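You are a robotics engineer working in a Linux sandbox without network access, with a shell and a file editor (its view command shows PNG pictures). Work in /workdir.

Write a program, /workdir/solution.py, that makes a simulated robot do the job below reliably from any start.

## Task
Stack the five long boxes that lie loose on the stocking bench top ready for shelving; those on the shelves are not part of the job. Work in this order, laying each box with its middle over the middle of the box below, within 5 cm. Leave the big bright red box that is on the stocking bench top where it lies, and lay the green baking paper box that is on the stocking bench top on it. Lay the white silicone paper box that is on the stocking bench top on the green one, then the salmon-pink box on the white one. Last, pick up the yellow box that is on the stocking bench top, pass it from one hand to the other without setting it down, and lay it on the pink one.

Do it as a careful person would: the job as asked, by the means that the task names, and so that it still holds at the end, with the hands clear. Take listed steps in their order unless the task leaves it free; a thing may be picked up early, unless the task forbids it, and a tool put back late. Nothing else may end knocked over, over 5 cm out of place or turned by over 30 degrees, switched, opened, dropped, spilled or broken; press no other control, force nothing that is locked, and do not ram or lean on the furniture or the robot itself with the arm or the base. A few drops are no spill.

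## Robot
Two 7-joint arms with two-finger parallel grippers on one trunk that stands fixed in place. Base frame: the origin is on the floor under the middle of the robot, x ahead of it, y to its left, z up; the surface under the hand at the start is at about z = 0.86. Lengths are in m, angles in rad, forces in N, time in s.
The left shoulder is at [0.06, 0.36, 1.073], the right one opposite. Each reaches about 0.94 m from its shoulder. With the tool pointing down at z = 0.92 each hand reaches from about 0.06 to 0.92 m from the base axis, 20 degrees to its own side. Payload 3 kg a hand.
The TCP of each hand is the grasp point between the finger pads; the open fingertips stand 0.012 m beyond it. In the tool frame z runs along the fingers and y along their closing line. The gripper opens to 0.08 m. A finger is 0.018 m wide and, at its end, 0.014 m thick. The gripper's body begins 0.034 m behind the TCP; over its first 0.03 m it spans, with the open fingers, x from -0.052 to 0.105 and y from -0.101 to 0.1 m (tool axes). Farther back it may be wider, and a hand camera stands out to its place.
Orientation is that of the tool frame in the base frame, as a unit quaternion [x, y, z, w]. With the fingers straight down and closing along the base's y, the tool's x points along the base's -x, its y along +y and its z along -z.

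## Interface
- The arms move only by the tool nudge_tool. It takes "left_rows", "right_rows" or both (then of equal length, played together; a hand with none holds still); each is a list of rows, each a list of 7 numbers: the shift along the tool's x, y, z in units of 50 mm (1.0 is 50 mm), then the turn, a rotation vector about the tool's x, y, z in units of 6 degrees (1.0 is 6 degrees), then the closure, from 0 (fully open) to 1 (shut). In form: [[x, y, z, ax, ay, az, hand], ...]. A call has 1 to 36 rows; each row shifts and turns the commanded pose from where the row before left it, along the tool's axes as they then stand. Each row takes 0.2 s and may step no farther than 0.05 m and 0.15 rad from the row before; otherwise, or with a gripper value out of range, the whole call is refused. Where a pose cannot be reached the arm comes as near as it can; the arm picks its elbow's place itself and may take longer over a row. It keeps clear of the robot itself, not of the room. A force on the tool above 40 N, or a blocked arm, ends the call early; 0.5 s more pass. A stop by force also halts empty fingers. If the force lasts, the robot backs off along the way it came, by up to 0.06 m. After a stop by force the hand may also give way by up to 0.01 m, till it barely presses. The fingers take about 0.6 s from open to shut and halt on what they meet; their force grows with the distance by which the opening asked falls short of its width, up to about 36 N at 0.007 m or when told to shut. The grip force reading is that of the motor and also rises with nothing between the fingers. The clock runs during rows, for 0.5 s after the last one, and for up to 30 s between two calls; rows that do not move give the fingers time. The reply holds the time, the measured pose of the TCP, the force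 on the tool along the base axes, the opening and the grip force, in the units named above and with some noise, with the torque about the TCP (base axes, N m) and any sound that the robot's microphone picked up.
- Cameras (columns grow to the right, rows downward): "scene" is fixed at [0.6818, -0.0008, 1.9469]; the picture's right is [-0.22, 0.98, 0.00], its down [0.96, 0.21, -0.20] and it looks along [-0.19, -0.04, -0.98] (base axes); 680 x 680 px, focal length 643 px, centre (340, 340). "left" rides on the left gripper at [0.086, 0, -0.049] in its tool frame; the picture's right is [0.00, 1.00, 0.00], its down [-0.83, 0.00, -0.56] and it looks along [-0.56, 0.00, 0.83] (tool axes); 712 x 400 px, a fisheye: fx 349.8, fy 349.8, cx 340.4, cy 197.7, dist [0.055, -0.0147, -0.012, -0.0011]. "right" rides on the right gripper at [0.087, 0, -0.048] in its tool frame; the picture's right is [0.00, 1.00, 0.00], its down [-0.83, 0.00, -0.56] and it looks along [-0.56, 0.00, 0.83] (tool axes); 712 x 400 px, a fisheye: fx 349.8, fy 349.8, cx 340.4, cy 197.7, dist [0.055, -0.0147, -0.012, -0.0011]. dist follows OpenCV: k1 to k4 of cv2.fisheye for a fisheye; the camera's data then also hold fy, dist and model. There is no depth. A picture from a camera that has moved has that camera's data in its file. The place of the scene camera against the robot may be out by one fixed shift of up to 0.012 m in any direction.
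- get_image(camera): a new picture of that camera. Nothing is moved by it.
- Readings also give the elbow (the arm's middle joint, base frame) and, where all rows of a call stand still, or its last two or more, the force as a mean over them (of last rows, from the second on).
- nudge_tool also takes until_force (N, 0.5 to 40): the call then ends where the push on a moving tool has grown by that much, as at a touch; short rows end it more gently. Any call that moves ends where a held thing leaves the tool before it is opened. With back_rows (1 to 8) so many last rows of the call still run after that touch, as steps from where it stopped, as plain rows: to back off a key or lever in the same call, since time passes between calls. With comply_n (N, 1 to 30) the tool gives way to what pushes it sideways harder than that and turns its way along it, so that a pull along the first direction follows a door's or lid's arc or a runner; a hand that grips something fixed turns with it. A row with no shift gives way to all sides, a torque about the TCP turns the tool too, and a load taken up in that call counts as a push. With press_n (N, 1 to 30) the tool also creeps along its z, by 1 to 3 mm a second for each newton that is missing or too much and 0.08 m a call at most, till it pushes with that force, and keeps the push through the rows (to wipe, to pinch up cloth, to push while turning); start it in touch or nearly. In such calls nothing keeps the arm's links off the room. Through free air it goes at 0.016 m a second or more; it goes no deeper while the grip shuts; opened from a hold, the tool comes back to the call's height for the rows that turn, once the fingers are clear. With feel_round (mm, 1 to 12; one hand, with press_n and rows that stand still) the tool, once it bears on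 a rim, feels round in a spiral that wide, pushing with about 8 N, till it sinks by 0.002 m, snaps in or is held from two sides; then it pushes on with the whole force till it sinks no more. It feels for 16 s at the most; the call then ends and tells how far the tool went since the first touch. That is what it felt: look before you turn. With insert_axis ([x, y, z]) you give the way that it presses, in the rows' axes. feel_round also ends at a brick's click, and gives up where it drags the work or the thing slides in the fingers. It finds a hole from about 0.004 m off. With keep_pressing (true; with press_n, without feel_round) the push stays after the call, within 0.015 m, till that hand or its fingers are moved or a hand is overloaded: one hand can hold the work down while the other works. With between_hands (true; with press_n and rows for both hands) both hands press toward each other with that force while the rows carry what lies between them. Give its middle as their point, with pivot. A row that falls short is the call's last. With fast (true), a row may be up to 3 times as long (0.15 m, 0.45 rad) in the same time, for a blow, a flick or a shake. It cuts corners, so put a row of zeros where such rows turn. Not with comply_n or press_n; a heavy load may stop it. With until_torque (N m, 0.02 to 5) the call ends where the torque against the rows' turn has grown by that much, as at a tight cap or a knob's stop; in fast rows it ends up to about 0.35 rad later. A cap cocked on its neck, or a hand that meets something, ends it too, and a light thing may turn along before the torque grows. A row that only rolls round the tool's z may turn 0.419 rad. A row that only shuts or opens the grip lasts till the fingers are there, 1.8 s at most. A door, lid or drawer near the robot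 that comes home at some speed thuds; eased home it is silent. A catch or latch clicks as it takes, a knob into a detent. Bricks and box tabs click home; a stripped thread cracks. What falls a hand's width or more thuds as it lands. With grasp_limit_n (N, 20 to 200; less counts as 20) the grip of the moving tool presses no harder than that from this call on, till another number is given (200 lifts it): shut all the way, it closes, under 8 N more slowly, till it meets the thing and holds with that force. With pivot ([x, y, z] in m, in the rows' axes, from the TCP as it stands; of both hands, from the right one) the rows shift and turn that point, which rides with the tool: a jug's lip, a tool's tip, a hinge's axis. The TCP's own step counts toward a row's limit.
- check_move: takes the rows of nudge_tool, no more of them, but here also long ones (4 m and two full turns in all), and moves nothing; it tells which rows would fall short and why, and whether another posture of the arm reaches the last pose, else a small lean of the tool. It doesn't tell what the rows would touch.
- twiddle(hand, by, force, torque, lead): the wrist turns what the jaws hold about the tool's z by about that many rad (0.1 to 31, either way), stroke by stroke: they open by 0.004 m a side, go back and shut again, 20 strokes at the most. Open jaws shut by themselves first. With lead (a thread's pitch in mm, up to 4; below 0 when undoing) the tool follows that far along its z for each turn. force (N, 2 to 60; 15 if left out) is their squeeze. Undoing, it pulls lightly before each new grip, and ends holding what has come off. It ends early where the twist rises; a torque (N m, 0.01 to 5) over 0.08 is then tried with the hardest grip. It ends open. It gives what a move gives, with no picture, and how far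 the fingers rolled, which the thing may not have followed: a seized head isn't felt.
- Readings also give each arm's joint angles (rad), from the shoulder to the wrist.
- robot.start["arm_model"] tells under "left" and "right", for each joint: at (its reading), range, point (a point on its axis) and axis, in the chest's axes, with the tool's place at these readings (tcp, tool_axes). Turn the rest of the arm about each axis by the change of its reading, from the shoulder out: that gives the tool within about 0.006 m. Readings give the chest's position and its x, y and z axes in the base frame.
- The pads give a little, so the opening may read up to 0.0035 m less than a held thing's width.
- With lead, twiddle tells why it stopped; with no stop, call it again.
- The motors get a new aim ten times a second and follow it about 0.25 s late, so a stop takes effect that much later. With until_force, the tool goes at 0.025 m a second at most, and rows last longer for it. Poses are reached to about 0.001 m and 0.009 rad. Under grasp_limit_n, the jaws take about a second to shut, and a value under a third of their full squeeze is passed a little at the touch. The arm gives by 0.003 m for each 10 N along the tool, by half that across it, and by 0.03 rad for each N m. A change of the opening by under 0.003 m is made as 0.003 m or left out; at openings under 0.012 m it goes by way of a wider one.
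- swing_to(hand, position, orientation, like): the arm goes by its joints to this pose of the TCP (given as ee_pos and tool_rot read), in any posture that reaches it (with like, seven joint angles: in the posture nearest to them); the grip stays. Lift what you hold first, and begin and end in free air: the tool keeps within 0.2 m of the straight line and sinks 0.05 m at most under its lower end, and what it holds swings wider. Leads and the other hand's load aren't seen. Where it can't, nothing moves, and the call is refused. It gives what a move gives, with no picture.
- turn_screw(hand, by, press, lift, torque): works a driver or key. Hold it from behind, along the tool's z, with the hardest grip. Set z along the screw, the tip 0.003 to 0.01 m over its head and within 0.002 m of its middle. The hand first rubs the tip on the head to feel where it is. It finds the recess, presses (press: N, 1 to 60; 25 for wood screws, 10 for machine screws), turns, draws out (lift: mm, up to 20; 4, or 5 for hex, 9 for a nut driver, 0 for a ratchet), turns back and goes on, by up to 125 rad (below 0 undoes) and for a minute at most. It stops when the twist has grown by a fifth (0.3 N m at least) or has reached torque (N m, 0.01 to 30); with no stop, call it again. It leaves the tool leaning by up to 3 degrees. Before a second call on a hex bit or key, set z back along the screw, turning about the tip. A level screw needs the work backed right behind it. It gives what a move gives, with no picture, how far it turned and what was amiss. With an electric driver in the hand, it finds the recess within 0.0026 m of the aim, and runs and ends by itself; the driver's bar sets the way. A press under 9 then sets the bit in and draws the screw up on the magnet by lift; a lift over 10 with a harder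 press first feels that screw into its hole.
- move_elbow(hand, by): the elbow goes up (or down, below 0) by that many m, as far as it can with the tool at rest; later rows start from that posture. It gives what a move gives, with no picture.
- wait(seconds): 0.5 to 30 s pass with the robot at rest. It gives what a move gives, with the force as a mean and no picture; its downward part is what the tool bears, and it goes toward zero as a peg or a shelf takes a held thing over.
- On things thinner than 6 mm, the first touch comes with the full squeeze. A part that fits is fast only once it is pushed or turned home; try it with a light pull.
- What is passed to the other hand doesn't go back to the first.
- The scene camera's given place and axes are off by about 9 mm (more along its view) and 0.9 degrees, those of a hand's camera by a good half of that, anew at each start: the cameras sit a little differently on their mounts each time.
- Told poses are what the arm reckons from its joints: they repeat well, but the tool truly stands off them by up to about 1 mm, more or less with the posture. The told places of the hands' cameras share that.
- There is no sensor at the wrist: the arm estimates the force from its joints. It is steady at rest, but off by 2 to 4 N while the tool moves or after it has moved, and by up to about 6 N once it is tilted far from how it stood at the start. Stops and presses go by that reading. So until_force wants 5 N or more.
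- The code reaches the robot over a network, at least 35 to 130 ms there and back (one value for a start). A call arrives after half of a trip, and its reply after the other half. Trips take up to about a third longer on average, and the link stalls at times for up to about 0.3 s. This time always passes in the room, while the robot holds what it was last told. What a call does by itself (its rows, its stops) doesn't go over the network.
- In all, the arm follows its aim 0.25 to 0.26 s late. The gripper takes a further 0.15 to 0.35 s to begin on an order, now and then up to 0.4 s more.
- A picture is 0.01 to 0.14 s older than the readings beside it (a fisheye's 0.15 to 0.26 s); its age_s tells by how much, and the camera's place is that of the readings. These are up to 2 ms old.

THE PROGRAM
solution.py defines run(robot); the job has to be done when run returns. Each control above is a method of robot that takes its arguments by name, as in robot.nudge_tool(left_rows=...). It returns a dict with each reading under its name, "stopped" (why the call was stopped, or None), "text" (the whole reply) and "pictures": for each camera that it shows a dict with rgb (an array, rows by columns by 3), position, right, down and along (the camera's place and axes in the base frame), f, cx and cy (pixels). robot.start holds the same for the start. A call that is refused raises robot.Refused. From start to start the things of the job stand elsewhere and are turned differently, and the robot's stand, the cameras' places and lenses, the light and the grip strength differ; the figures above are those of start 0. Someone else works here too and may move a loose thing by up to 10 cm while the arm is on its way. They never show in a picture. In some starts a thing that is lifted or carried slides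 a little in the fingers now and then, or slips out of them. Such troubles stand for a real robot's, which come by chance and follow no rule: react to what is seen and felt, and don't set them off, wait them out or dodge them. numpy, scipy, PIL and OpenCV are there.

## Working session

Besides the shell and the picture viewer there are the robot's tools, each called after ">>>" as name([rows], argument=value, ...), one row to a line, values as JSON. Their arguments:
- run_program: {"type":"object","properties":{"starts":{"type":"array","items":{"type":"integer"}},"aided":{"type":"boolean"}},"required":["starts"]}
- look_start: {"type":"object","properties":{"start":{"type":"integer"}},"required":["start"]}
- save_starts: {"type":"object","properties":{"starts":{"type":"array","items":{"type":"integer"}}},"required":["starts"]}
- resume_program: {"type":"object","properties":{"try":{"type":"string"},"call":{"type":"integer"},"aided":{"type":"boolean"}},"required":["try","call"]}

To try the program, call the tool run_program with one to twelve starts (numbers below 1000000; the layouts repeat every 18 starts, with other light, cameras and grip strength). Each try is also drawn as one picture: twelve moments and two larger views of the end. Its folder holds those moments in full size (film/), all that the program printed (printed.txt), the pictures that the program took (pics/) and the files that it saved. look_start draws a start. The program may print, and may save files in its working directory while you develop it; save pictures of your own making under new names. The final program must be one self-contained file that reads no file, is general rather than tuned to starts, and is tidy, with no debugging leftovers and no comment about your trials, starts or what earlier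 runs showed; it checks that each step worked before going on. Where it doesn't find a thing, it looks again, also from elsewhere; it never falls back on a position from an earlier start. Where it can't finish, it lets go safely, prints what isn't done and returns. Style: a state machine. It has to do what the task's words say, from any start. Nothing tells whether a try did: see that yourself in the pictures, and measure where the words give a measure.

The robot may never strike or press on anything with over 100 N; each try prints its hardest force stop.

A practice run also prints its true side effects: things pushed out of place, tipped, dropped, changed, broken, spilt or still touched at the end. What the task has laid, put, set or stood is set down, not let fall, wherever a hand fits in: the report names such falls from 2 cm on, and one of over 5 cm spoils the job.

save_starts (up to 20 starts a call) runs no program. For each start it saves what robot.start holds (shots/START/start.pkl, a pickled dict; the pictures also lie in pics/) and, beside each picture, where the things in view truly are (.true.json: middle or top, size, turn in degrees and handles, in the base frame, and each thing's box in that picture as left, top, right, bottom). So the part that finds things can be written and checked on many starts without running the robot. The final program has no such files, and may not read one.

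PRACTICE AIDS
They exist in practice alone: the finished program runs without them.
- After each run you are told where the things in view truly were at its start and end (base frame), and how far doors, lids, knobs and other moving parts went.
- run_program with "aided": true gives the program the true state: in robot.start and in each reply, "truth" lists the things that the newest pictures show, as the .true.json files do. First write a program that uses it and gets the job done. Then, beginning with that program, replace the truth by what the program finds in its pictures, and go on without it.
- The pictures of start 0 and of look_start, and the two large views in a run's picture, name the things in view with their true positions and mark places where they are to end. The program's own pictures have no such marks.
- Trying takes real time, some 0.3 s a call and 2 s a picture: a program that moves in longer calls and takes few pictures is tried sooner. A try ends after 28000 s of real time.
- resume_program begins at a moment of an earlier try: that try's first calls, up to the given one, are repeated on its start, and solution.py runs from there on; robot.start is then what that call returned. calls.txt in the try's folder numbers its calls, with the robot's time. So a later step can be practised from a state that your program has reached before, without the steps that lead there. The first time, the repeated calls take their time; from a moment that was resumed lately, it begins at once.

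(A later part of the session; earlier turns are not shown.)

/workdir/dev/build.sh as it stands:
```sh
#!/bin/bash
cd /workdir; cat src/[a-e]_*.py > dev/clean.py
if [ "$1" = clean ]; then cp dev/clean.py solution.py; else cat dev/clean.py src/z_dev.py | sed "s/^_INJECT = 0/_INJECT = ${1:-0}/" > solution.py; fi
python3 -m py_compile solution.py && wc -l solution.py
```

```bash
cd /workdir; cat src/d_plan.py
```

```text
# ---------------------------------------------------------------- planning

PASS_TILT = 14 * DEG    # both wrists lean outward, so that the fingers can be close together
PASS_DEPTH = 0.018
GIVER_OFFSET = 0.047    # from the middle of the box; much more, and it tips in the fingers
TAKER_OFFSET = 0.041
PASS_FOOT = BENCH_Z + 0.07
CARRY_FOOT = BENCH_Z + 0.045
CLUTTER_TOP = BENCH_Z + 0.10
LAY_HEIGHT = 0.04       # of a box over its goal, as it comes in from the side
SIGHT_HEIGHT = 0.15     # of the TCP over its place on a box, for a look at that box
AWKWARD = 4.5           # the cost from which a grip is better avoided


@dataclass(frozen=True)
class Grip:
    """How a hand takes a box from above, with its fingers on the long sides."""
    way: int            # whether the hand's camera lies along the box's axis (1) or against it (-1)
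    offset: float       # of the fingers from the box's middle, towards the camera
    depth: float        # of the TCP under the box's top
    opening: float      # of the fingers before they shut
    tilt: float = 0.0   # of the wrist towards the camera
    lean: float = 0.0   # of the wrist across the box; the pads then hold by their edges, so only near the middle

    def tool(self, box):
        axes = turn([self.lean, 0, 0]) @ np.diag([self.way, -self.way, -1]) @ turn([0, -self.tilt, 0])
        return box @ Frame(np.array([self.way * self.offset, 0, box.half[2] - self.depth]), axes)

    def shut(self):
        return replace(self, lean=0.0)

    @property
    def cost(self):
        return (30 * abs(self.offset) + 100 * (0.023 - self.depth) + 60 * (FULL_OPENING - self.opening)
                + 5 * abs(self.tilt) + 14 * abs(self.lean))


@dataclass(frozen=True)
class Press:
    """How a hand sets its fingertips on a box's top, one behind the other, to draw it over the bench."""
    way: int            # on which side of the box the hand's camera lies
    offset: float       # of the fingers from the box's middle
    tilt: float         # of the wrist towards the camera
    opening: float = FULL_OPENING

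    def tool(self, box):
        axes = turn(self.way * 90 * DEG * UP) @ DOWN @ turn([0, -self.tilt, 0])
        fingertip = np.array([0.009, 0, 0.012])
        return box @ Frame(np.array([self.offset, 0, box.half[2]]) - axes @ fingertip, axes)

    @property
    def cost(self):
        return 20 * abs(self.offset) + 2 * self.tilt


def grips(name, giving=False):
    """The ways to take a box, the most secure first."""
    openings = (FULL_OPENING, SIZES[name][1] + 0.012)
    if giving:
        ways = product((1, -1), [GIVER_OFFSET], [PASS_DEPTH], openings, [PASS_TILT])
    else:
        offsets, depths = (0, -0.02, 0.02, -0.03, 0.03, -0.038, 0.038), (0.023, 0.019, 0.015)
        ways = [*product((1, -1), offsets, depths, openings),
                *product((1, -1), offsets, [0.018], openings, (-8 * DEG, 8 * DEG)),
                *product((1, -1), offsets[:3], depths, openings, [0], np.array([-5, 5, -11, 11]) * DEG)]
    return sorted((Grip(*way) for way in ways), key=lambda grip: grip.cost)


def taker_grip(giver_grip):
    return Grip(-giver_grip.way, TAKER_OFFSET, PASS_DEPTH, FULL_OPENING, PASS_TILT)


@dataclass
class Errand:
    """One box to be taken somewhere."""
    name: str
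    hand: str
    grip: object  # a Grip, or a Press
    goal: Box
    cost: float
    stacking: bool = False
    meeting: Box = None  # where it is passed to the other hand, if it is


def cheapest(errands):
    return min((errand for errand in errands if errand.cost < np.inf), key=lambda errand: errand.cost, default=None)


def stack_of(boxes):
    """The boxes that lie as they should, from the bottom up."""
    stack = [boxes["red"]]
    for name in ORDER[1:]:
        if name not in boxes or not stack[-1].bears_squarely(boxes[name]):
            break
        stack.append(boxes[name])
    return stack


def stages(boxes, name):
    """How the other boxes lie now, and after each one is stacked, till it is this box's turn."""
    future, stack = dict(boxes), stack_of(boxes)
    layouts = [apart_from(future, name)]
    for index in range(len(stack), ORDER.index(name)):
        future[ORDER[index]] = future[ORDER[index - 1]].carrying(ORDER[index])
        layouts.append(apart_from(future, name))
    return layouts


def apart_from(boxes, *names):
    return [box for name, box in boxes.items() if name not in names]


def overhead(hand, tool, boxes, back=0.0):
    """An upright pose well above the tool's and clear of the boxes, for a look from close by."""
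    pose = upright_tool(tool.centre + SIGHT_HEIGHT * UP, tool.yaw).shifted([back, 0, 0, 0, 0, 0])
    while clearance(hand_points(hand, within_reach(hand, pose), FULL_OPENING), boxes) < 0.025:
        pose = pose.moved(0.02 * UP)
    return within_reach(hand, pose)


def swept_parts(hand, tool, held):
    """Points of the hand, and of the box in it if there is one.

    The long end of a box that is held off its middle may droop, unless the hand's camera is
    tilted down onto the short end.
    """
    parts = [hand_points(hand, tool, FULL_OPENING)]
    if held:
        points = held.underside()
        may_tip = abs(held.centre[0]) > 0.025 and abs(held.axes[2, 0]) < 0.2
        droop = 0.12 * may_tip * np.maximum(0.0, points[:, :1] * np.sign(held.centre[0]))
        parts.append(tool.world(points) - droop * UP)
    return parts


class Planner:
    """Chooses the next errand, and the ways that the hands go."""

    def __init__(self, bench):
        self.bench = bench
        self.failed = []   # poses of the tool that did not work out
        self.taker = None  # the hand to which the last box has been passed

    def hands_for(self, box):
        """A box that has been passed stays with its taker."""
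        return [self.taker] if self.taker and box.name == ORDER[-1] else list(HANDS)

    def pose_cost(self, hand, tool, opening, obstacles, gap_needed=0.005):
        spare = min(reach_left(hand, tool), reach_left(hand, tool.moved(0.03 * UP)))
        if spare < 0.008 or abs(wrist_twist(hand, tool)[1]) > 140 * DEG:
            return np.inf
        points = hand_points(hand, tool, opening)
        gap = min(clearance(points, obstacles), self.bench.off_carton(points) + 0.003) - gap_needed
        if gap < 0:
            return np.inf
        low = points[points[:, 2] < CLUTTER_TOP]
        return (2 * ramp(gap, 0.012, 0) + ramp(spare, 0.035, 0.008) + 0.15 * self.bench.cluttered(low).sum()
                + 0.3 * abs(wrap(tool.yaw - HANDS[hand] * 90 * DEG))
                + 2 * sum(tool.near(failed, 0.012, 4 * DEG) for failed in self.failed))

    def take_cost(self, box, obstacles, hands=None, limit=np.inf):
        """The cost of the best grip on the box; infinite if there is none under the limit."""
        best = limit
        for grip, hand in product(grips(box.name), hands or self.hands_for(box)):
            if grip.cost >= best:
                break
            best = min(best, grip.cost + self.pose_cost(hand, grip.tool(box), grip.opening, obstacles))
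        return best if best < limit and not any(box.bears(other) for other in obstacles) else np.inf

    def best_end(self, hand, grip, start, goal, obstacles):
        """Which way round the hand lays the box at the goal, and at what cost."""
        yaw = pose_numbers(hand, grip.tool(start))[3]
        options = []
        for end in (goal, goal.reversed()):
            tool = grip.shut().tool(end)
            swing = abs(pose_numbers(hand, tool)[3] - yaw)
            options.append((self.pose_cost(hand, tool, grip.opening, obstacles) + 0.4 * swing, end))
        return min(options, key=lambda option: option[0])

    def carry(self, box, goal, obstacles, hands):
        """The best errand that takes the box to the goal in one hand, or None."""
        best, best_cost = None, np.inf
        for hand in hands:
            if min(reach_left(hand, upright_tool(end.centre, 0)) for end in (box, goal)) < -0.08:
                continue
            for grip in grips(box.name):
                if grip.cost >= best_cost:
                    break
                cost = grip.cost + self.pose_cost(hand, grip.tool(box), grip.opening, obstacles)
                if cost < best_cost:
                    end_cost, end = self.best_end(hand, grip, box, goal, obstacles)
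                    if cost + end_cost < best_cost:
                        best_cost = cost + end_cost
                        best = Errand(box.name, hand, grip, end, best_cost)
        return best

    def meeting_place(self, box, goal, obstacles):
        """A place low over the bare bench where both hands can hold the box, lying along y."""
        grip = Grip(1, GIVER_OFFSET, PASS_DEPTH, FULL_OPENING, PASS_TILT)
        options = []
        for xy in grid(np.arange(0.38, 0.68, 0.03), np.arange(-0.2, 0.36, 0.04)):
            place = Box.flat(box.name, xy, 90 * DEG, PASS_FOOT)
            cost = (np.linalg.norm(xy - box.centre[:2]) + np.linalg.norm(xy - goal.centre[:2]) + abs(xy[1])
                    + 2 * ramp(self.bench.inland(place.centre), 0.12, 0.02)
                    + ramp(self.bench.room(place.underside()).min(), 0.03, 0)
                    + 2 * ramp(min(other.beside(place.underside()).min() for other in obstacles), 0.10, 0))
            options.append((cost, place))
        for _, place in sorted(options, key=lambda option: option[0]):
            right = taker_grip(grip).tool(place)
            tools = (("left", grip.tool(place)), ("right", right), ("right", right.moved([0, -0.08, 0.1])))
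            if clearance(place.underside(), obstacles) > 0.03 and all(
                    self.pose_cost(hand, tool, FULL_OPENING, obstacles, 0.025) < np.inf for hand, tool in tools):
                return place
        return None

    def hand_over(self, box, goal, obstacles):
        """The best errand that takes the box to the goal through both hands, or None."""
        place = self.meeting_place(box, goal, obstacles)
        errands = []
        for hand, grip in product(HANDS, grips(box.name, giving=True) if place else ()):
            meeting = place if grip.way == HANDS[hand] else place.reversed()
            cost = grip.cost + self.pose_cost(hand, grip.tool(box), grip.opening, obstacles)
            swing = pose_numbers(hand, grip.tool(box))[3] - pose_numbers(hand, grip.tool(meeting))[3]
            end_cost, end = self.best_end(other_hand(hand), taker_grip(grip), meeting, goal, obstacles)
            errands.append(Errand(box.name, hand, grip, end, cost + 0.4 * abs(swing) + end_cost, meeting=meeting))
        return cheapest(errands)

    def stacking(self, box, goal, obstacles):
        """The best errand that lays the box on the stack, or None."""
        if box.name == ORDER[-1] and not self.taker:
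            errand = self.hand_over(box, goal, obstacles)
        else:
            errand = self.carry(box, goal, obstacles, self.hands_for(box))
        return errand and replace(errand, stacking=True)

    def free_spots(self, box, obstacles, stack):
        """Places on the bare bench for the box, clear of the stack at its full height; the best first."""
        tower = Box.flat("red", stack.centre, stack.yaw, BENCH_Z + 0.25)
        places = grid(np.arange(0.36, 0.88, 0.02), np.arange(-0.7, 0.5, 0.02), [BENCH_Z])
        spots = []
        for yaw in np.arange(0, 180, 15) * DEG:
            shape = Box.flat(box.name, (0, 0), yaw)
            feet = places[:, None] + shape.underside() * [1, 1, 0]
            jaws = places[:, None] + grid([-0.03, 0.03], np.linspace(-0.1, 0.1, 5), [0]) @ shape.axes.T
            room = self.bench.room(feet).min(1)
            gap = np.min([other.beside(feet).min(1) for other in obstacles], axis=0)
            head_room = tower.beside(jaws).min(1)
            costs = (np.linalg.norm(places[:, :2] - box.centre[:2], axis=1)
                     + 0.5 * np.linalg.norm(places[:, :2] - stack.centre[:2], axis=1)
                     + 0.15 * abs(wrap(yaw - box.yaw, np.pi)) + 0.1 * abs(wrap(yaw - stack.yaw, np.pi))
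                     + 0.15 * (ramp(room, 0.05, 0.015) + ramp(gap, 0.08, 0.035) + ramp(head_room, 0.05, 0.015)
                               + ramp(self.bench.inland(places), 0.12, 0.04)))
            good = (room > 0.015) & (gap > 0.035) & (head_room > 0.015)
            spots += [(cost, place, yaw) for cost, place in zip(costs[good], places[good])]
        spots.sort(key=lambda spot: spot[0])
        return (Box.flat(box.name, place, yaw) for _, place, yaw in spots)

    def set_aside(self, box, boxes, keep_clear=()):
        """An errand that lays the box where it is in no one's way and can be stacked from, or None."""
        obstacles = apart_from(boxes, box.name)
        pile = [boxes["red"]]
        for name in ORDER[1:ORDER.index(box.name) + 1]:
            pile.append(pile[-1].carrying(name))
        goal = pile.pop()
        movers = [hand for hand in self.hands_for(box) if self.take_cost(box, obstacles, [hand]) < np.inf]
        pickers = [hand for hand in self.hands_for(box) if self.take_cost(goal, pile, [hand]) < np.inf]
        if box.name == ORDER[-1] and not self.taker:
            pickers = [other_hand(hand) for hand in pickers]
        for spot in self.free_spots(box, [*obstacles, *keep_clear], boxes["red"]) if movers and pickers else ():
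            if max(self.take_cost(spot, obstacles, movers, 1.0), self.take_cost(spot, obstacles + pile, pickers, 1.0)) < 1:
                errand = self.carry(box, spot, obstacles, movers)
                if errand:
                    return errand
        return None

    def pull_clear(self, box, boxes):
        """An errand that draws a box which lies too close to another to where it can be taken, or None."""
        obstacles = apart_from(boxes, box.name)
        if box.foot > BENCH_Z + 0.008 or box.slope > 3 * DEG or any(box.bears(other) for other in obstacles):
            return None
        presses = [Press(*way) for way in product((1, -1), (0, -0.05, 0.05), np.array([0, 15, 28, 36]) * DEG)]
        starts = [(press.cost + self.pose_cost(hand, press.tool(box), press.opening, obstacles), hand, press)
                  for hand, press in product(self.hands_for(box), presses)]
        starts = sorted((start for start in starts if start[0] < np.inf), key=lambda start: start[0])[:8]

        def gaps(place):
            return np.array([other.beside(place.underside()).min() for other in obstacles])

        errands, least_gaps = [], np.minimum(gaps(box) - 0.002, 0.01)
        least_room = min(self.bench.room(box.underside()).min() - 0.001, 0.008)
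        for heading in np.arange(0, 360, 30) * DEG:
            movers = starts
            for distance in np.arange(0.02, 0.21, 0.02):
                goal = box.shifted([distance * np.cos(heading), distance * np.sin(heading), 0, 0, 0, 0])
                movers = [(cost, hand, press) for cost, hand, press in movers
                          if self.pose_cost(hand, press.tool(goal), press.opening, obstacles) < np.inf]
                if (not movers or (gaps(goal) < least_gaps).any() or self.bench.inland(goal.centre) < 0.045
                        or self.bench.room(goal.underside()).min() < least_room):
                    break
                cost, hand, press = movers[0]
                errands.append(Errand(box.name, hand, press, goal,
                                      cost + 15 * distance + self.take_cost(goal, obstacles, limit=3.0)))
        return cheapest(errands)

    def free_up(self, box, boxes):
        """An errand after which the box is easier to take, or None."""
        if self.take_cost(box, apart_from(boxes, box.name)) < AWKWARD + 1:
            return self.set_aside(box, boxes) or self.pull_clear(box, boxes)
        return self.pull_clear(box, boxes) or self.set_aside(box, boxes)

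    def next_errand(self, boxes):
        """The next box onto the stack; or first, whatever has to be moved for that. None if stuck."""
        stack = stack_of(boxes)
        box = boxes[ORDER[len(stack)]]
        obstacles = apart_from(boxes, box.name)
        loose = [other for other in obstacles if other not in stack]
        on_top = [other for other in loose if any(below.bears(other) for below in (box, *stack))]
        if on_top:
            return self.set_aside(max(on_top, key=lambda other: other.top), boxes)
        for other in loose:
            costs = [self.take_cost(other, layout) for layout in stages(boxes, other.name)]
            if costs[-1] >= max(AWKWARD, costs[0] + 1) and costs[0] <= min(costs):
                errand = self.free_up(other, boxes)
                if errand:
                    return errand
        errand = self.take_cost(box, obstacles) > AWKWARD + 1 and self.pull_clear(box, boxes)
        errand = errand or self.stacking(box, stack[-1].carrying(box.name), obstacles) or self.free_up(box, boxes)
        if errand:
            return errand
        for other in loose + stack[1:][-1:]:
            rest = {each.name: each for each in apart_from(boxes, other.name)}
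            freeing = self.free_up(box, rest)
            errand = freeing and (self.set_aside(other, boxes, [freeing.goal]) or self.pull_clear(other, boxes))
            if errand:
                return errand
        if self.taker:
            self.taker = None
            return self.next_errand(boxes)
        return None

    def risk(self, hand, tool, obstacles, held):
        """The cost of a metre's travel here: by the carton, or where a held box had better not fall."""
        parts = swept_parts(hand, tool, held)
        cost = sum(80 * ramp(self.bench.off_carton(part), 0.035, -0.035) ** 2 for part in parts)
        if held:
            gap = min((box.beside(parts[1]).min() for box in obstacles), default=1.0)
            cost += ramp(gap, 0.06, 0.0) + 10 * ramp(self.bench.inland(tool.world(held.centre)), 0.06, 0.0)
        return cost

    def route(self, hand, start, goal, obstacles, held=None):
        """Poses from start to goal: straight as seen from above, or bent where that is safer."""
        ends = np.array([pose_numbers(hand, start), pose_numbers(hand, goal)])
        length = np.linalg.norm(ends[1, :2] - ends[0, :2]) + 0.2 * abs(ends[1, 3] - ends[0, 3])
        marks = np.linspace(0, length, int(length / 0.012) + 2)
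        best, best_cost = None, np.inf
        for bend in (0.0, 0.06, -0.06, 0.12, 0.18):
            if abs(bend) >= best_cost:
                break
            numbers = np.linspace(*ends, len(marks))
            numbers[:, 0] -= np.sign(bend) * np.minimum(abs(bend), np.minimum(marks, length - marks))
            strides = np.maximum(np.linalg.norm(np.gradient(numbers[:, :2], axis=0), axis=1), marks[1])
            poses = self.lifted(hand, numbers, marks, obstacles, held)
            cost = abs(bend) + strides @ [self.risk(hand, pose, obstacles, held) for pose in poses]
            if cost < best_cost:
                best, best_cost = poses, cost
        return best + [goal]

    def lifted(self, hand, numbers, marks, obstacles, held):
        """The poses along a way, as high as it takes. A held box goes no higher than that."""
        if held is not None:
            numbers[:, 2] = BENCH_Z
        gap = 0.03 if held is not None else 0.04
        for _ in range(2):
            needed = []
            for pose in (within_reach(hand, numbers_pose(row)) for row in numbers):
                points = np.vstack(swept_parts(hand, pose, held))
                lifts = [0.0, CARRY_FOOT - points[:, 2].min(), *(CLUTTER_TOP - points[self.bench.cluttered(points), 2])]
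                for box in obstacles:
                    lifts.extend(LAY_HEIGHT - box.above(points[box.beside(points) < gap]))
                needed.append(pose.centre[2] + max(lifts))
            numbers[:, 2] = np.max(needed - 3 * np.abs(marks[:, None] - marks), axis=1)
        return [within_reach(hand, numbers_pose(row)) for row in numbers]

    def side_step(self, hand, held, start, goal, obstacles):
        """A pose beside the stack, in which the scene camera sees both the stack and the held box.

        Should the box slip out there, it had best fall where it can be taken again.
        """
        options = []
        for side in (-0.16, -0.145, -0.13, 0.13, 0.145, 0.16):
            place = goal.shifted([0, side, 0, 0, 0, 0]).moved(LAY_HEIGHT * UP)
            tool = place @ held.inverse()
            fallen = Box.flat(place.name, place.centre, place.yaw)
            cost = (np.linalg.norm(place.centre[:2] - start.centre[:2]) - 2 * abs(side)
                    + 0.5 * (goal.local(start.centre)[1] * side < -0.008)
                    + 2 * ramp(self.bench.inland(place.centre), 0.07, 0.01)
                    + 0.3 * ramp(min(box.beside(place.underside()).min() for box in obstacles), 0.02, 0)
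                    + 0.08 * min(self.take_cost(fallen, obstacles, limit=5.0), 7.0)
                    + 0.6 * self.bench.cluttered(place.underside()).any()
                    + 3 * ramp(self.bench.off_carton(np.vstack(swept_parts(hand, tool, held))), 0.05, 0.01)
                    + 5 * max(0.0, 0.02 - reach_left(hand, tool)))
            options.append((cost, within_reach(hand, tool, 0.015)))
        return min(options, key=lambda option: option[0])[1]
```

```bash
cd /workdir; cat src/e_job.py
```

```text
# ---------------------------------------------------------------- the job

MAX_SETBACKS = 30
MAX_STEPS = 500
CARRY_STEP = 0.035   # m in a row, with a box in the hand
PULL_FORCE = 8       # N on a box's top, to draw it over the bench
NEAREST_SIGHT = 0.021  # a hand's camera makes nothing of a face that is closer than this
LOOKOUTS = {"right": ((0.50, -0.50), (0.70, -0.55), (0.50, -0.80), (0.60, -0.20)),
            "left": ((0.50, 0.50), (0.68, 0.50), (0.50, 0.75), (0.60, 0.20))}


class State(Enum):
    SURVEY = auto()   # look over the whole bench
    PLAN = auto()     # choose the next errand
    SIGHT = auto()    # look at the box from close by
    PULL = auto()     # draw it clear of its neighbour
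    GRASP = auto()    # take it and lift it
    PASS = auto()     # pass it to the other hand
    AIM = auto()      # bring it beside the stack and look at both
    LAY = auto()      # set it down and let go
    VERIFY = auto()   # see that it lies as it should
    RECOVER = auto()  # get the hands free after a setback
    DONE = auto()
    GIVE_UP = auto()


class Job:
    """The state machine. Each state's method does its step, checks it and names the next state."""

    def __init__(self, robot):
        self.arms = Arms(robot)
        self.first_views = [self.arms.view(hand, robot.start) for hand in HANDS]
        self.planner = None
        self.boxes = {}         # where the boxes lie, but for a held one
        self.first_places = {}  # where they lay at first
        self.untouched = set()  # the names of those that still lie there
        self.outlines = []      # all that the cameras have seen of them there
        self.errand = None
        self.hand = None        # the hand at work
        self.held = None        # the box in that hand, in the tool's axes
        self.dropped = None     # the name of a box that was last known to be in a hand
        self.doubted = None     # a box's place that the last look before a grasp did not bear out
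        self.survey_due = True
        self.setbacks = 0

    def run(self):
        steps = {State.SURVEY: self.survey, State.PLAN: self.plan, State.SIGHT: self.sight,
                 State.PULL: self.pull, State.GRASP: self.grasp, State.PASS: self.pass_over,
                 State.AIM: self.aim, State.LAY: self.lay, State.VERIFY: self.verify,
                 State.RECOVER: self.recover}
        state = State.SURVEY
        for _ in range(MAX_STEPS):
            try:
                state = steps[state]()
            except Setback as setback:
                print(f"Setback in {state.name.lower()}: {setback}")
                self.setbacks += 1
                state = State.RECOVER if self.setbacks < MAX_SETBACKS else State.GIVE_UP
            if state in (State.DONE, State.GIVE_UP):
                break
        if state is State.DONE:
            print("The five boxes are stacked.")
        else:
            self.give_up()

    # ---- moving

    def travel(self, hand, goal):
        """Take a hand, and the box in it if there is one, to a pose by a clear way."""
        held = self.held if hand == self.hand else None
        start = self.arms.aims[hand]
        if self.planner:
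            poses = self.planner.route(hand, start, goal, self.boxes.values(), held)
        else:
            poses = [start.moved(max(0.0, goal.centre[2] - 0.1 - start.centre[2]) * UP), goal]
        self.arms.move(hand, poses, CARRY_STEP if held else 0.045)
        if held:
            self.check_hold()

    def park(self, *hands):
        for hand in hands:
            if not self.arms.tool(hand).near(parking(hand), 0.02, 5 * DEG):
                self.travel(hand, parking(hand))

    def descend(self, tool, height):
        """Bring the hand at work over the pose, and then straight down to that height above it."""
        hand = self.hand
        if abs(self.arms.opening(hand) - self.errand.grip.opening) > 0.004:
            self.arms.set_opening(hand, self.errand.grip.opening)
        rise = self.arms.aims[hand].centre[2] - tool.centre[2]
        self.arms.move(hand, [within_reach(hand, tool.moved(lift * UP), 0.003) for lift in (rise, height)], 0.03)

    def withdraw(self, hand, opening=FULL_OPENING, outward=0.0):
        """Open the fingers and lift them clear of the box between them."""
        self.arms.set_opening(hand, opening)
        tool = self.arms.aims[hand]
        self.arms.move(hand, [within_reach(hand, tool.moved(0.05 * UP + outward * tool.axes[:, 0]), 0.003)], 0.02)

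    def let_go(self, box):
        self.boxes[box.name] = box
        self.held = self.dropped = None
        self.withdraw(self.hand, FULL_OPENING if self.errand.stacking else self.errand.grip.opening)

    def check_hold(self):
        if not self.arms.holds(self.hand, self.held.name):
            raise Setback(f"the {self.held.name} box is no longer in the fingers")

    def held_box(self):
        return self.arms.tool(self.hand) @ self.held

    # ---- finding the boxes

    def in_the_way(self, name):
        """The boxes that may hide this one."""
        held = [self.held_box()] if self.held and self.held.name != name else []
        return apart_from(self.boxes, name) + held

    def is_covered(self, box):
        return any(box.bears(other) and abs(wrap(box.yaw - other.yaw, np.pi)) < 20 * DEG
                   for other in self.boxes.values())

    def settled(self, found):
        """The fit, made again lying flat if the box is as good as level on the bench or on another."""
        box, others = found.box, self.in_the_way(found.box.name)
        floors = [BENCH_Z] + [other.top for other in others if other.beside(box.centre) < 0.005]
        floor = min(floors, key=lambda level: abs(level - box.foot))
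        sunken = box.corners()[:, 2].min() < BENCH_Z - 0.012
        if not sunken and (abs(floor - box.foot) > 0.016 or box.slope > 3 * DEG):
            return found
        views = [outline.view for outline in found.outlines]
        return fit(Box.flat(box.name, box.centre, box.yaw, floor), views, LYING, others)

    def find_again(self, view, box, radius=0.13):
        """The fit of a box at or near its known place and at the same height, or None."""
        others = self.in_the_way(box.name)
        aslant = box.slope > 3 * DEG
        found = fit(box, [view], ANYHOW if aslant else LYING, others)
        if found.sides > 30 and found.support > (0.7 if aslant else 0.88):
            return found
        if aslant:
            return None
        found, merit = find(view, box, radius, 45 * DEG, LYING, others)
        return found if merit > 0.15 and found.support > 0.65 else None

    def find_anywhere(self, view, name):
        guess = Box.flat(name, (0.6, -0.08), 0.0)
        found, merit = find(view, guess, 0.7, 90 * DEG, LEVEL, self.in_the_way(name))
        return self.settled(found) if merit > 0.2 else None

    def find_close_up(self, view, box):
        """The fit of a box under the hand's camera; aslant or at another height only if that is clear."""
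        best = self.find_again(view, box)
        needed = best.support + 0.15 if best else 0.65
        for rise in (0.0, 0.03, 0.06, -0.03):
            if needed < 1 and box.foot + rise > BENCH_Z - 0.01:
                guess = Box.flat(box.name, box.centre, box.yaw, box.foot + rise)
                free, merit = find(view, guess, 0.13, 45 * DEG, ANYHOW, self.in_the_way(box.name))
                free = merit > 0.15 and self.settled(free)
                if free and free.support > needed:
                    best, needed = free, free.support
        return best

    def looked_twice(self, box):
        """Whether the box was doubted at this place before, and has been sighted there again since."""
        before, self.doubted = self.doubted, box
        return before is not None and before.name == box.name and before.near(box, 0.006, 1.5 * DEG)

    def notice_moves(self, view, skip=None):
        """Follow the boxes that the view shows to have been moved. Returns their names."""
        moved = []
        for name, box in list(self.boxes.items()):
            if name == skip or self.is_covered(box):
                continue
            found = self.find_again(view, box)
            if (found and not found.box.near(box, 0.015, 3 * DEG) and found.ends >= 4 and found.support > 0.8
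                    and (view.colour_share(found.box, self.in_the_way(name)) or 0) > 0.6
                    and self.relocate(view, found.box)):
                moved.append(name)
        return moved

    def relocate(self, view, box, alone=False):
        """Note a box's new place, if it can rest there. Returns whether it can.

        The boxes under it have gone with it, unless the view shows the lowest to have stayed.
        """
        before = self.boxes[box.name]
        beneath = sorted((other for other in self.boxes.values() if other.bears(before) and self.is_covered(other)),
                         key=lambda other: other.foot)
        if beneath:
            carried = [box @ before.inverse() @ other for other in beneath]
            around = [other for other in self.in_the_way(box.name) if other not in beneath] + [box]
            stayed, gone = (fit(pile[0], [view], LYING, around + pile[1:]).support for pile in (beneath, carried))
            if not alone and stayed < gone + 0.1:
                self.boxes.update((other.name, other) for other in carried)
            elif beneath[-1].beside(box.centre) > 0.005:
                return False
        self.boxes[box.name] = box
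        self.untouched.discard(box.name)
        return True

    def stack_has_moved(self, scene):
        """Follow the box that the held one is to lie on. Returns whether it has been moved."""
        below = self.boxes[ORDER[ORDER.index(self.held.name) - 1]]
        if below.name in self.notice_moves(scene):
            return True
        share = scene.colour_share(below, self.in_the_way(below.name))
        if share is not None and share < 0.1 and not self.find_again(scene, below, 0.01):
            raise Setback(f"the {below.name} box is no longer on top of the stack")
        return False

    def recount_stack(self, view, pile):
        """Find the top of what was stacked, and keep the boxes under it. Returns whether it was found."""
        for height in reversed(range(len(pile))):
            guess = pile[height]
            found, merit = find(view, guess, 0.15, 90 * DEG, LYING)
            if merit < 0.15:
                continue
            in_place = found.box.near(guess, 0.015, 3 * DEG) or found.box.reversed().near(guess, 0.015, 3 * DEG)
            on_bench = Box.flat(guess.name, guess.centre, guess.yaw)
            if in_place or not height or merit > find(view, on_bench, 0.3, 90 * DEG, LYING)[1]:
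                self.boxes = {box.name: box for box in pile[:height + 1]}
                loose = guess.name == self.dropped or not height
                if (in_place and not loose) or self.relocate(view, found.box, alone=loose):
                    return True
        return False

    def calibrate(self, views, radius):
        """Fit the cameras' errors and the boxes' first places to each other, with these views added."""
        count = len(self.outlines)
        for view in views:
            seen = dict(self.boxes)
            for _ in range(2):
                fits = []
                for name in sorted(self.untouched):
                    found, merit = find(view, seen[name], radius, 4 * DEG, LEVEL, apart_from(seen, name))
                    if merit > 0.15 and found.support > 0.6 and found.box.near(self.boxes[name], 1.5 * radius, 4 * DEG):
                        seen[name] = found.box
                        fits.append(found)
            self.outlines += [found.outlines[0] for found in fits]
        if len(self.outlines) > count:
            self.first_places, _ = adjust(self.first_places, self.outlines, 2 * LYING, list(self.arms.cameras.values()))
            self.boxes.update((name, self.first_places[name]) for name in self.untouched)

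    # ---- seeing a held box

    def between_fingers(self, box, shift_back=0.0):
        """The box put square and midway between the fingers of the hand at work, in that tool's axes."""
        held = self.arms.tool(self.hand).inverse() @ box.shifted([-shift_back, 0, 0, 0, 0, 0])
        across = np.array([0.0, np.sign(held.axes[1, 1]), 0.0])
        along = unit(held.axes[:, 0] * [1, 0, 1])
        axes = np.column_stack([along, across, np.cross(along, across)])
        return replace(held, centre=held.centre * [1, 0, 1], axes=axes)

    def sense_sag(self):
        """See from the hand at work how far the box has sunk and tipped in its fingers."""
        view, guess = self.arms.look(self.hand), self.held_box()
        if guess.local(view.frame()[0])[2] - guess.half[2] > NEAREST_SIGHT:
            found = fit_held(guess, self.arms.tool(self.hand).centre, view)
            if found.support > 0.75 and found.sides >= 12:
                self.held = self.between_fingers(found.box, guess.local(found.box.centre)[0])

    def sense_shift(self, scene):
        """See in the scene how far the box has slid along between the fingers."""
        box = self.held_box()
        others = self.in_the_way(box.name)
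        (match, score), = search(scene, box, 0.13, 0.0, others)
        along, across, _ = box.local(match.centre)
        if score > 0.1 and abs(across) < 0.02:
            found = fit(box.shifted([along, 0, 0, 0, 0, 0]), [scene], LYING * [1, 0.2, 0, 0, 0, 0.2], others)
            if found.ends >= 4 and found.support > 0.6:
                self.held = self.between_fingers(found.box)

    def watch_hold(self):
        """See from the free hand how the box sits in the other. Returns whether it was seen."""
        self.check_hold()
        view = self.arms.look(other_hand(self.hand))
        found = fit(self.held_box(), [view], HELD, reaches=(0.02, 0.01, 0.005, 0.003))
        if found.support > 0.6:
            self.held = self.between_fingers(found.box)
        return found.support > 0.6

    # ---- the states

    def survey(self):
        self.park(*HANDS)
        scene = self.arms.look("scene")
        pile = stack_of(self.boxes) if "red" in self.boxes else []
        if pile and ORDER[len(pile):len(pile) + 1] == (self.dropped,):
            pile.append(pile[-1].carrying(self.dropped))
        if not self.recount_stack(scene, pile) and pile:
            hand = max(HANDS, key=lambda hand: reach_left(hand, upright_tool(pile[-1].centre, 0)))
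            yaw = parking(hand).yaw + wrap(pile[-1].yaw - parking(hand).yaw, np.pi)
            self.travel(hand, overhead(hand, upright_tool(pile[-1].centre + 0.03 * UP, yaw), pile))
            view = self.arms.look(hand)
            self.park(hand)
            if not self.recount_stack(view, pile):
                self.boxes = {}
        self.dropped = None
        for name in ("red", "green", "yellow", "pink", "white"):
            found = None if name in self.boxes else self.find_anywhere(scene, name)
            if found:
                self.boxes[name] = found.box
        if not self.planner and self.boxes:
            self.first_places = {name: Box.flat(name, box.centre, box.yaw) for name, box in self.boxes.items()}
            self.untouched = set(self.boxes)
            self.calibrate([scene, *self.first_views, *map(self.arms.look, HANDS)], 0.06)
            self.planner = Planner(Bench(scene, self.boxes.values()))
        for hand, places in LOOKOUTS.items():
            for xy in places:
                missing = [name for name in ORDER if name not in self.boxes]
                if missing:
                    self.travel(hand, within_reach(hand, upright_tool([*xy, 1.2], parking(hand).yaw)))
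                    view = self.arms.look(hand)
                    for found in filter(None, (self.find_anywhere(view, name) for name in missing)):
                        self.boxes[found.box.name] = found.box
            self.park(hand)
        self.survey_due = False
        return State.PLAN

    def plan(self):
        if self.survey_due:
            return State.SURVEY
        if "red" not in self.boxes or not self.planner:
            raise Setback("the red box is not to be seen")
        height = len(stack_of(self.boxes))
        if height == len(ORDER):
            return State.DONE
        if ORDER[height] not in self.boxes:
            raise Setback(f"the {ORDER[height]} box is not to be seen")
        self.errand = self.planner.next_errand(self.boxes)
        if not self.errand:
            raise Setback(f"there is no way to take the {ORDER[height]} box")
        self.hand = self.errand.hand
        return State.SIGHT

    def sight(self):
        hand, box = self.hand, self.boxes[self.errand.name]
        self.park(other_hand(hand))
        for back in (0.0, -0.08, 0.15):
            self.travel(hand, overhead(hand, self.errand.grip.tool(box), self.boxes.values(), back))
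            view = self.arms.look(hand)
            self.calibrate([view], 0.01)
            found = self.find_close_up(view, self.boxes[box.name])
            if found and found.ends >= 4:
                self.boxes[box.name] = found.box
                self.untouched.discard(box.name)
                if self.notice_moves(view, box.name) or not found.box.near(box, 0.01, 2.5 * DEG):
                    return State.PLAN
                return State.PULL if isinstance(self.errand.grip, Press) else State.GRASP
        raise Setback(f"the {box.name} box is not where it was")

    def pull(self):
        hand, box, goal = self.hand, self.boxes[self.errand.name], self.errand.goal
        tool = self.errand.grip.tool(box)
        self.descend(tool, 0.015)
        if not self.arms.touch_down(hand, tool):
            self.planner.failed.append(tool)
            raise Setback(f"the fingertips did not come to rest on the {box.name} box")
        shift = (goal.centre - box.centre) * [1, 1, 0]
        stopped = self.arms.follow(hand, [self.arms.aims[hand].moved(shift)], 0.006, press_n=PULL_FORCE)
        if stopped:
            raise Setback(f"the {box.name} box would not be drawn aside: {stopped}")
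        self.let_go(box.moved(shift))
        return State.VERIFY

    def grasp(self):
        hand, grip, box = self.hand, self.errand.grip, self.boxes[self.errand.name]
        tool = grip.tool(box)
        self.descend(tool, grip.depth + 0.03)
        found = self.find_close_up(self.arms.look(hand), box)
        in_place = found and found.box.near(box, 0.03, 2.5 * DEG) and abs(box.local(found.box.centre)[1]) < 0.007
        if not in_place and not self.looked_twice(box):
            return State.SIGHT
        if not self.arms.ease_to(hand, tool):
            self.planner.failed.append(tool)
            raise Setback(f"the hand met something on its way down to the {box.name} box")
        self.arms.set_opening(hand, 0.0)
        if not self.arms.holds(hand, box.name):
            raise Setback(f"the fingers did not shut on the {box.name} box")
        expected = grip.shut().tool(box).inverse() @ self.boxes.pop(box.name)
        self.held, self.dropped = expected, box.name
        self.arms.move(hand, [within_reach(hand, tool.moved(0.03 * UP), 0.003)], 0.012)
        self.check_hold()
        scene = self.arms.look("scene")
        self.sense_sag()
        self.sense_shift(scene)
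        self.notice_moves(scene)
        if not self.held.near(expected, 0.03, 6 * DEG):
            self.arms.touch_down(hand, tool)
            self.let_go(self.held_box())
            raise Setback(f"the {box.name} box sat badly in the fingers")
        return State.PASS if self.errand.meeting else State.AIM if self.errand.stacking else State.LAY

    def pass_over(self):
        giver, taker, name = self.hand, other_hand(self.hand), self.errand.name
        grip, outward = taker_grip(self.errand.grip), np.array([0.0, HANDS[taker], 0.0])
        self.travel(giver, self.errand.meeting @ self.held.inverse())
        self.arms.set_opening(taker, grip.opening)
        self.travel(taker, grip.tool(self.held_box()).moved(0.1 * UP + 0.08 * outward))
        if not self.watch_hold():
            raise Setback(f"the {taker} hand does not see the {name} box in the {giver} one")
        box, giving = self.held_box(), self.arms.tool(giver)
        grip = replace(grip, offset=GIVER_OFFSET + TAKER_OFFSET + grip.way * box.local(giving.centre)[0])
        if grip.offset > TAKER_OFFSET + 0.016:
            raise Setback(f"the {name} box has slid too far to be passed")
        tool = grip.tool(box)
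        self.arms.move(taker, [tool.moved(0.045 * UP + away * outward) for away in (0.04, 0.018)], 0.025)
        self.check_hold()
        if not self.arms.ease_to(taker, tool):
            raise Setback(f"the {taker} hand met something on its way to the {name} box")
        self.arms.set_opening(taker, SIZES[name][1] + 0.009)
        self.check_hold()
        self.arms.swap_grips(giver, taker)
        if not self.arms.holds(taker, name):
            raise Setback(f"the {taker} hand did not get hold of the {name} box")
        self.hand = taker
        self.held = self.between_fingers(box)
        self.withdraw(giver, outward=0.02)
        self.check_hold()
        self.planner.taker = taker
        self.arms.move(giver, [within_reach(giver, giving.moved(0.1 * UP - 0.08 * outward))])
        self.watch_hold()
        self.park(giver)
        self.check_hold()
        return State.AIM

    def aim(self):
        errand = self.errand
        for _ in range(3):
            goal = self.boxes[ORDER[ORDER.index(errand.name) - 1]].carrying(errand.name)
            errand.goal = goal if abs(wrap(goal.yaw - errand.goal.yaw)) < 90 * DEG else goal.reversed()
            self.travel(self.hand, self.planner.side_step(self.hand, self.held, self.held_box(), errand.goal,
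                                                          list(self.boxes.values())))
            scene = self.arms.look("scene")
            self.sense_sag()
            self.sense_shift(scene)
            if not self.stack_has_moved(scene):
                return State.LAY
        raise Setback("the stack does not stay in its place")

    def lay(self):
        hand, goal = self.hand, self.errand.goal
        self.travel(hand, within_reach(hand, (goal @ self.held.inverse()).moved(LAY_HEIGHT * UP), 0.003))
        self.sense_sag()
        tool = goal @ self.held.inverse()
        self.arms.move(hand, [tool.moved(0.015 * UP)], 0.012)
        self.check_hold()
        at_rest = self.arms.touch_down(hand, tool)
        self.check_hold()
        if not at_rest:
            raise Setback(f"the {goal.name} box did not come to rest where it should")
        if self.errand.stacking and self.stack_has_moved(self.arms.look("scene")):
            self.arms.move(hand, [within_reach(hand, tool.moved(LAY_HEIGHT * UP), 0.003)], 0.012)
            return State.AIM
        self.let_go(goal)
        return State.VERIFY

    def verify(self):
        hand, box = self.hand, self.boxes[self.errand.name]
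        self.travel(hand, overhead(hand, upright_tool(box.centre, self.arms.tool(hand).yaw), self.boxes.values()))
        view, others = self.arms.look(hand), self.in_the_way(box.name)
        found = fit(box, [view], LYING, others)
        as_laid = found.support > 0.4 and found.box.near(box, 0.012, 2 * DEG) and (view.colour_share(box, others) or 0) > 0.5
        if found.support > 0.85 or not as_laid:
            found = self.find_close_up(view, box)
            if not found or abs(found.box.foot - box.foot) > 0.012:
                raise Setback(f"the {box.name} box does not lie where it was laid")
            self.boxes[box.name] = found.box
        self.survey_due |= self.errand.stacking and box.name == ORDER[-1]
        return State.PLAN

    def recover(self):
        self.survey_due = True
        self.untouched.clear()
        if self.held and not self.arms.holds(self.hand, self.held.name):
            self.held = None
        for hand in HANDS:
            if not (self.held and hand == self.hand) and self.arms.tool(hand).centre[2] < parking(hand).centre[2] - 0.01:
                self.withdraw(hand, outward=0.02 if self.held else 0.0)
        if not self.held:
            return State.SURVEY
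        self.park(other_hand(self.hand))
        obstacles = list(self.boxes.values())
        for spot in self.planner.free_spots(self.held_box(), obstacles, self.boxes["red"]):
            for goal in sorted((spot, spot.reversed()), key=lambda end: abs(wrap(end.yaw - self.held_box().yaw))):
                if self.planner.pose_cost(self.hand, goal @ self.held.inverse(), FULL_OPENING, obstacles) < 1.5:
                    self.errand = replace(self.errand, goal=goal, stacking=False, meeting=None)
                    return State.LAY
        return State.GIVE_UP

    def give_up(self):
        """Set down what is held, clear the hands and say what is left to do."""
        with suppress(Setback):
            if self.recover() is State.LAY:
                self.lay()
        with suppress(Setback):
            if self.held:
                self.arms.touch_down(self.hand, self.arms.tool(self.hand).moved((BENCH_Z - self.held_box().foot) * UP))
                self.let_go(self.held_box())
        for hand in HANDS:
            with suppress(Setback):
                self.park(hand)
        height = len(stack_of(self.boxes)) if "red" in self.boxes else 1
        print("Not done. Not seen to be stacked:", ", ".join(ORDER[height:]) or "the last look at the stack failed")


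def run(robot):
    Job(robot).run()
```

```bash
cd /workdir; cat src/z_dev.py; cat dev/sum.py
```

```text
# ---- development wrapper
import builtins, pickle, time as _time, traceback
_LOG = open('log.txt', 'w')
_N = {'red':'zip bag box','green':'baking paper box','white':'silicone paper box','pink':'kitchen foil box','yellow':'cling film box'}
def log(*a): builtins.print(*a, file=_LOG, flush=True)
_J = []
_INJECT = 0
def print(*a):
    log('!!', *a); builtins.print(f"[{_J[0].arms.readings['t']:.0f}s]", *[str(x)[:130] for x in a])
class _Spy:
    def __init__(s, robot):
        s._r = robot; s.start = robot.start; s.Refused = robot.Refused; s.calls = []; s.truth = {}; s.note('start', {}, robot.start)
        s.rng = np.random.default_rng(int(np.asarray(robot.start['pictures']['scene']['rgb']).sum())); s.budget = _INJECT; s.state = ''
    def note(s, k, kw, r):
        s.calls.append((k, kw, {a: b for a, b in r.items() if a != 'pictures'}))
        for t in r.get('truth') or []:
            for n, m in _N.items():
                if t['name'] == m:
                    o = s.truth.get(n); j = _J[0] if _J else None
                    if o and np.linalg.norm(np.subtract(o['centre'], t['centre'])) > 0.004 and j and n in j.boxes and np.linalg.norm(j.boxes[n].centre - t['centre']) > 0.008:
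                        log(f"   MOVED {n} call {len(s.calls)-1} t {r.get('t')} {o['centre']} {o['yaw']} -> {t['centre']} {t['yaw']} tilt {t['tilt']} L {r.get('left_ee_pos')} R {r.get('right_ee_pos')}")
                    s.truth[n] = t
        if r.get('stopped'):
            h = 'left' if 'left_rows' in kw else 'right'
            log(f"   stop call {len(s.calls)-1} {r['stopped'][:90]} at {r[h+'_ee_pos']} F {r[h+'_contact_force']}")
    def __getattr__(s, k):
        def f(**kw):
            j = _J[0] if _J else None; key = j and j.held and j.hand + '_rows'; hit = False
            if k == 'nudge_tool' and s.budget and key in kw and 'until_force' not in kw and len(kw[key]) >= 7 and kw[key][0][6] == 1:
                rows = kw[key]; side = sum(np.hypot(r[0], r[1]) for r in rows) * 0.05
                if side > 0.1 and s.rng.random() < {'lay': 0.6, 'aim': 0.1}.get(s.state, 0) * {'yellow': 1.6, 'pink': 0.5}.get(j.held.name, 0.2):
                    n = int(s.rng.integers(1, len(rows) - 4)); s.budget -= 1; hit = True
                    kw = {**kw, key: rows[:n] + [[*r[:6], 0.0] for r in rows[n:n + 3]]}
            r = getattr(s._r, k)(**kw)
            if hit: r['stopped'] = f'injected in row {n} of {len(rows)}'
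            if k == 'get_image' and j: r['state'] = dict(at=s.state, hand=j.hand, held=j.held and (j.held.centre, j.held.axes, j.held.name), boxes={n: (b.centre, b.axes) for n, b in j.boxes.items()}, cams={n: (c.error.copy(), c.bench) for n, c in j.arms.cameras.items()})
            s.note(k, kw, r)
            if hit: log('   FELL', j.held.name, {a: b for a, b in (s.truth.get(j.held.name) or {}).items() if a in ('centre', 'yaw', 'tilt')})
            return r
        return f
def _err(spy, b):
    t = spy.truth.get(b.name)
    s = f"{b.name[0]}({b.centre[0]:.3f},{b.centre[1]:.3f},{b.centre[2]:.3f},{b.yaw/DEG:.0f},{b.slope/DEG:.1f})"
    if t:
        e = (b.centre - t['centre']) @ b.axes * 1000
        s += f"e[{e[0]:.0f},{e[1]:.0f},{e[2]:.0f},{wrap(b.yaw/DEG-t['yaw'],180):.1f},t{t['tilt']}]"
    return s
def run(robot):
    spy = _Spy(robot); job = Job(spy); _J.append(job)
    def wrap_state(n):
        f = getattr(job, n)
        def g(*a):
            spy.state = n; c = _time.process_time(); r = f(*a); e = job.errand
            s = f"{n:9s} t{job.arms.readings['t']:.0f} call{len(spy.calls)-1} cpu{_time.process_time()-c:.1f} "
            if n == 'survey': s += ' '.join(_err(spy, b) for b in job.boxes.values()) + ' cam ' + str({k: np.round(c.error*[1e3,1e3,1e3,57,57,57],1).tolist() for k, c in job.arms.cameras.items()})
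            elif n == 'plan' and r is State.SIGHT and isinstance(e.grip, Press): s += f"{e.name} {e.hand} pull c{e.cost:.1f} press{e.grip.way},{e.grip.offset},{e.grip.tilt/DEG:.0f} by {np.round(e.goal.centre-job.boxes[e.name].centre,2)}"
            elif n == 'plan' and r is State.SIGHT: s += f"{e.name} {e.hand} {'stack' if e.stacking else 'aside'} c{e.cost:.1f} grip{np.round([e.grip.way,e.grip.offset,e.grip.depth,e.grip.opening,e.grip.tilt/DEG,e.grip.lean/DEG],3).tolist()} goal {np.round(e.goal.centre,3)} {e.goal.yaw/DEG:.0f} meet {e.meeting and np.round(e.meeting.centre,2)}"
            elif job.held: s += 'held ' + _err(spy, job.held_box()) + f" F{job.arms.readings[job.hand+'_grasp_force']} q{job.arms.readings[job.hand+'_joint angles']}"
            elif e and e.name in job.boxes: s += _err(spy, job.boxes[e.name])
            log(s); return r
        setattr(job, n, g)
    for n in 'survey plan sight pull grasp pass_over aim lay verify recover'.split(): wrap_state(n)
    try: job.run()
    except Exception: log(traceback.format_exc()); raise
    finally: pickle.dump(spy.calls, open('calls.pkl', 'wb'))
import sys,glob,re
for d in sorted(glob.glob(f'/workdir/runs/{int(sys.argv[1]):03d}_*'),key=lambda d:int(d.split('start')[1])):
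    if len(sys.argv)>2 and d.split('start')[1] not in sys.argv[2:]: continue
    L=open(d+'/log.txt').read().split('\n'); out=[]; worst={}; prev=''; n=0
    for l in L:
        k=l.split(' ')[0]
        for m in re.finditer(r'e\[(-?\d+),(-?\d+),(-?\d+),(-?[\d.]+),t(\d+)',l):
            v=[abs(float(x)) for x in m.groups()]; w=worst.setdefault(k,[0]*5); worst[k]=[max(a,b) for a,b in zip(w,v)]
        if k=='plan' and 'grip' in l:
            p=l.split(); g=re.search(r'grip\[(.*?)\]',l).group(1).replace(' ','').split(',')
            out.append(f"{p[4][0]}{p[5][0].upper()}{'>' if p[6]=='aside' else ''}"+('' if g[1:]==['0.0','0.023','0.08','0.0','0.0'] else '['+','.join(x.replace('0.0','.0') if len(x)>3 else x[:-2] for x in g[1:])+']'))
        if k=='plan' and ' pull ' in l: p=l.split(); out.append(f"{p[4][0]}{p[5][0].upper()}~"+l.split(' pull ')[1].replace(' ','_'))
        if k=='sight' and prev=='grasp': out.append('(relook)')
        if (k=='!!' and 'are stacked' not in l and 'get there: injected' not in l and 'get there: stopped in' not in l) or 'MOVED' in l or 'FELL' in l or ('stop call' in l and 'as was asked' not in l) or 'Error' in l:
            n+=1
            if n<30 and "left the tool" not in l and "injected" not in l: out.append('\n      '+l.strip()[:170]+'\n     ')
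        if k: prev=k
    print(d.split('/')[-1],' '.join(out))
    print('      err',' '.join(f"{k}:{'/'.join(f'{x:g}' for x in v[:4])}" for k,v in worst.items() if k in('survey','sight','grasp','pass_over','aim','verify')))
```

```bash
cd /workdir; dev/build.sh; grep -n "^_INJECT" solution.py
```

```text
1780 solution.py
1722:_INJECT = 0
```

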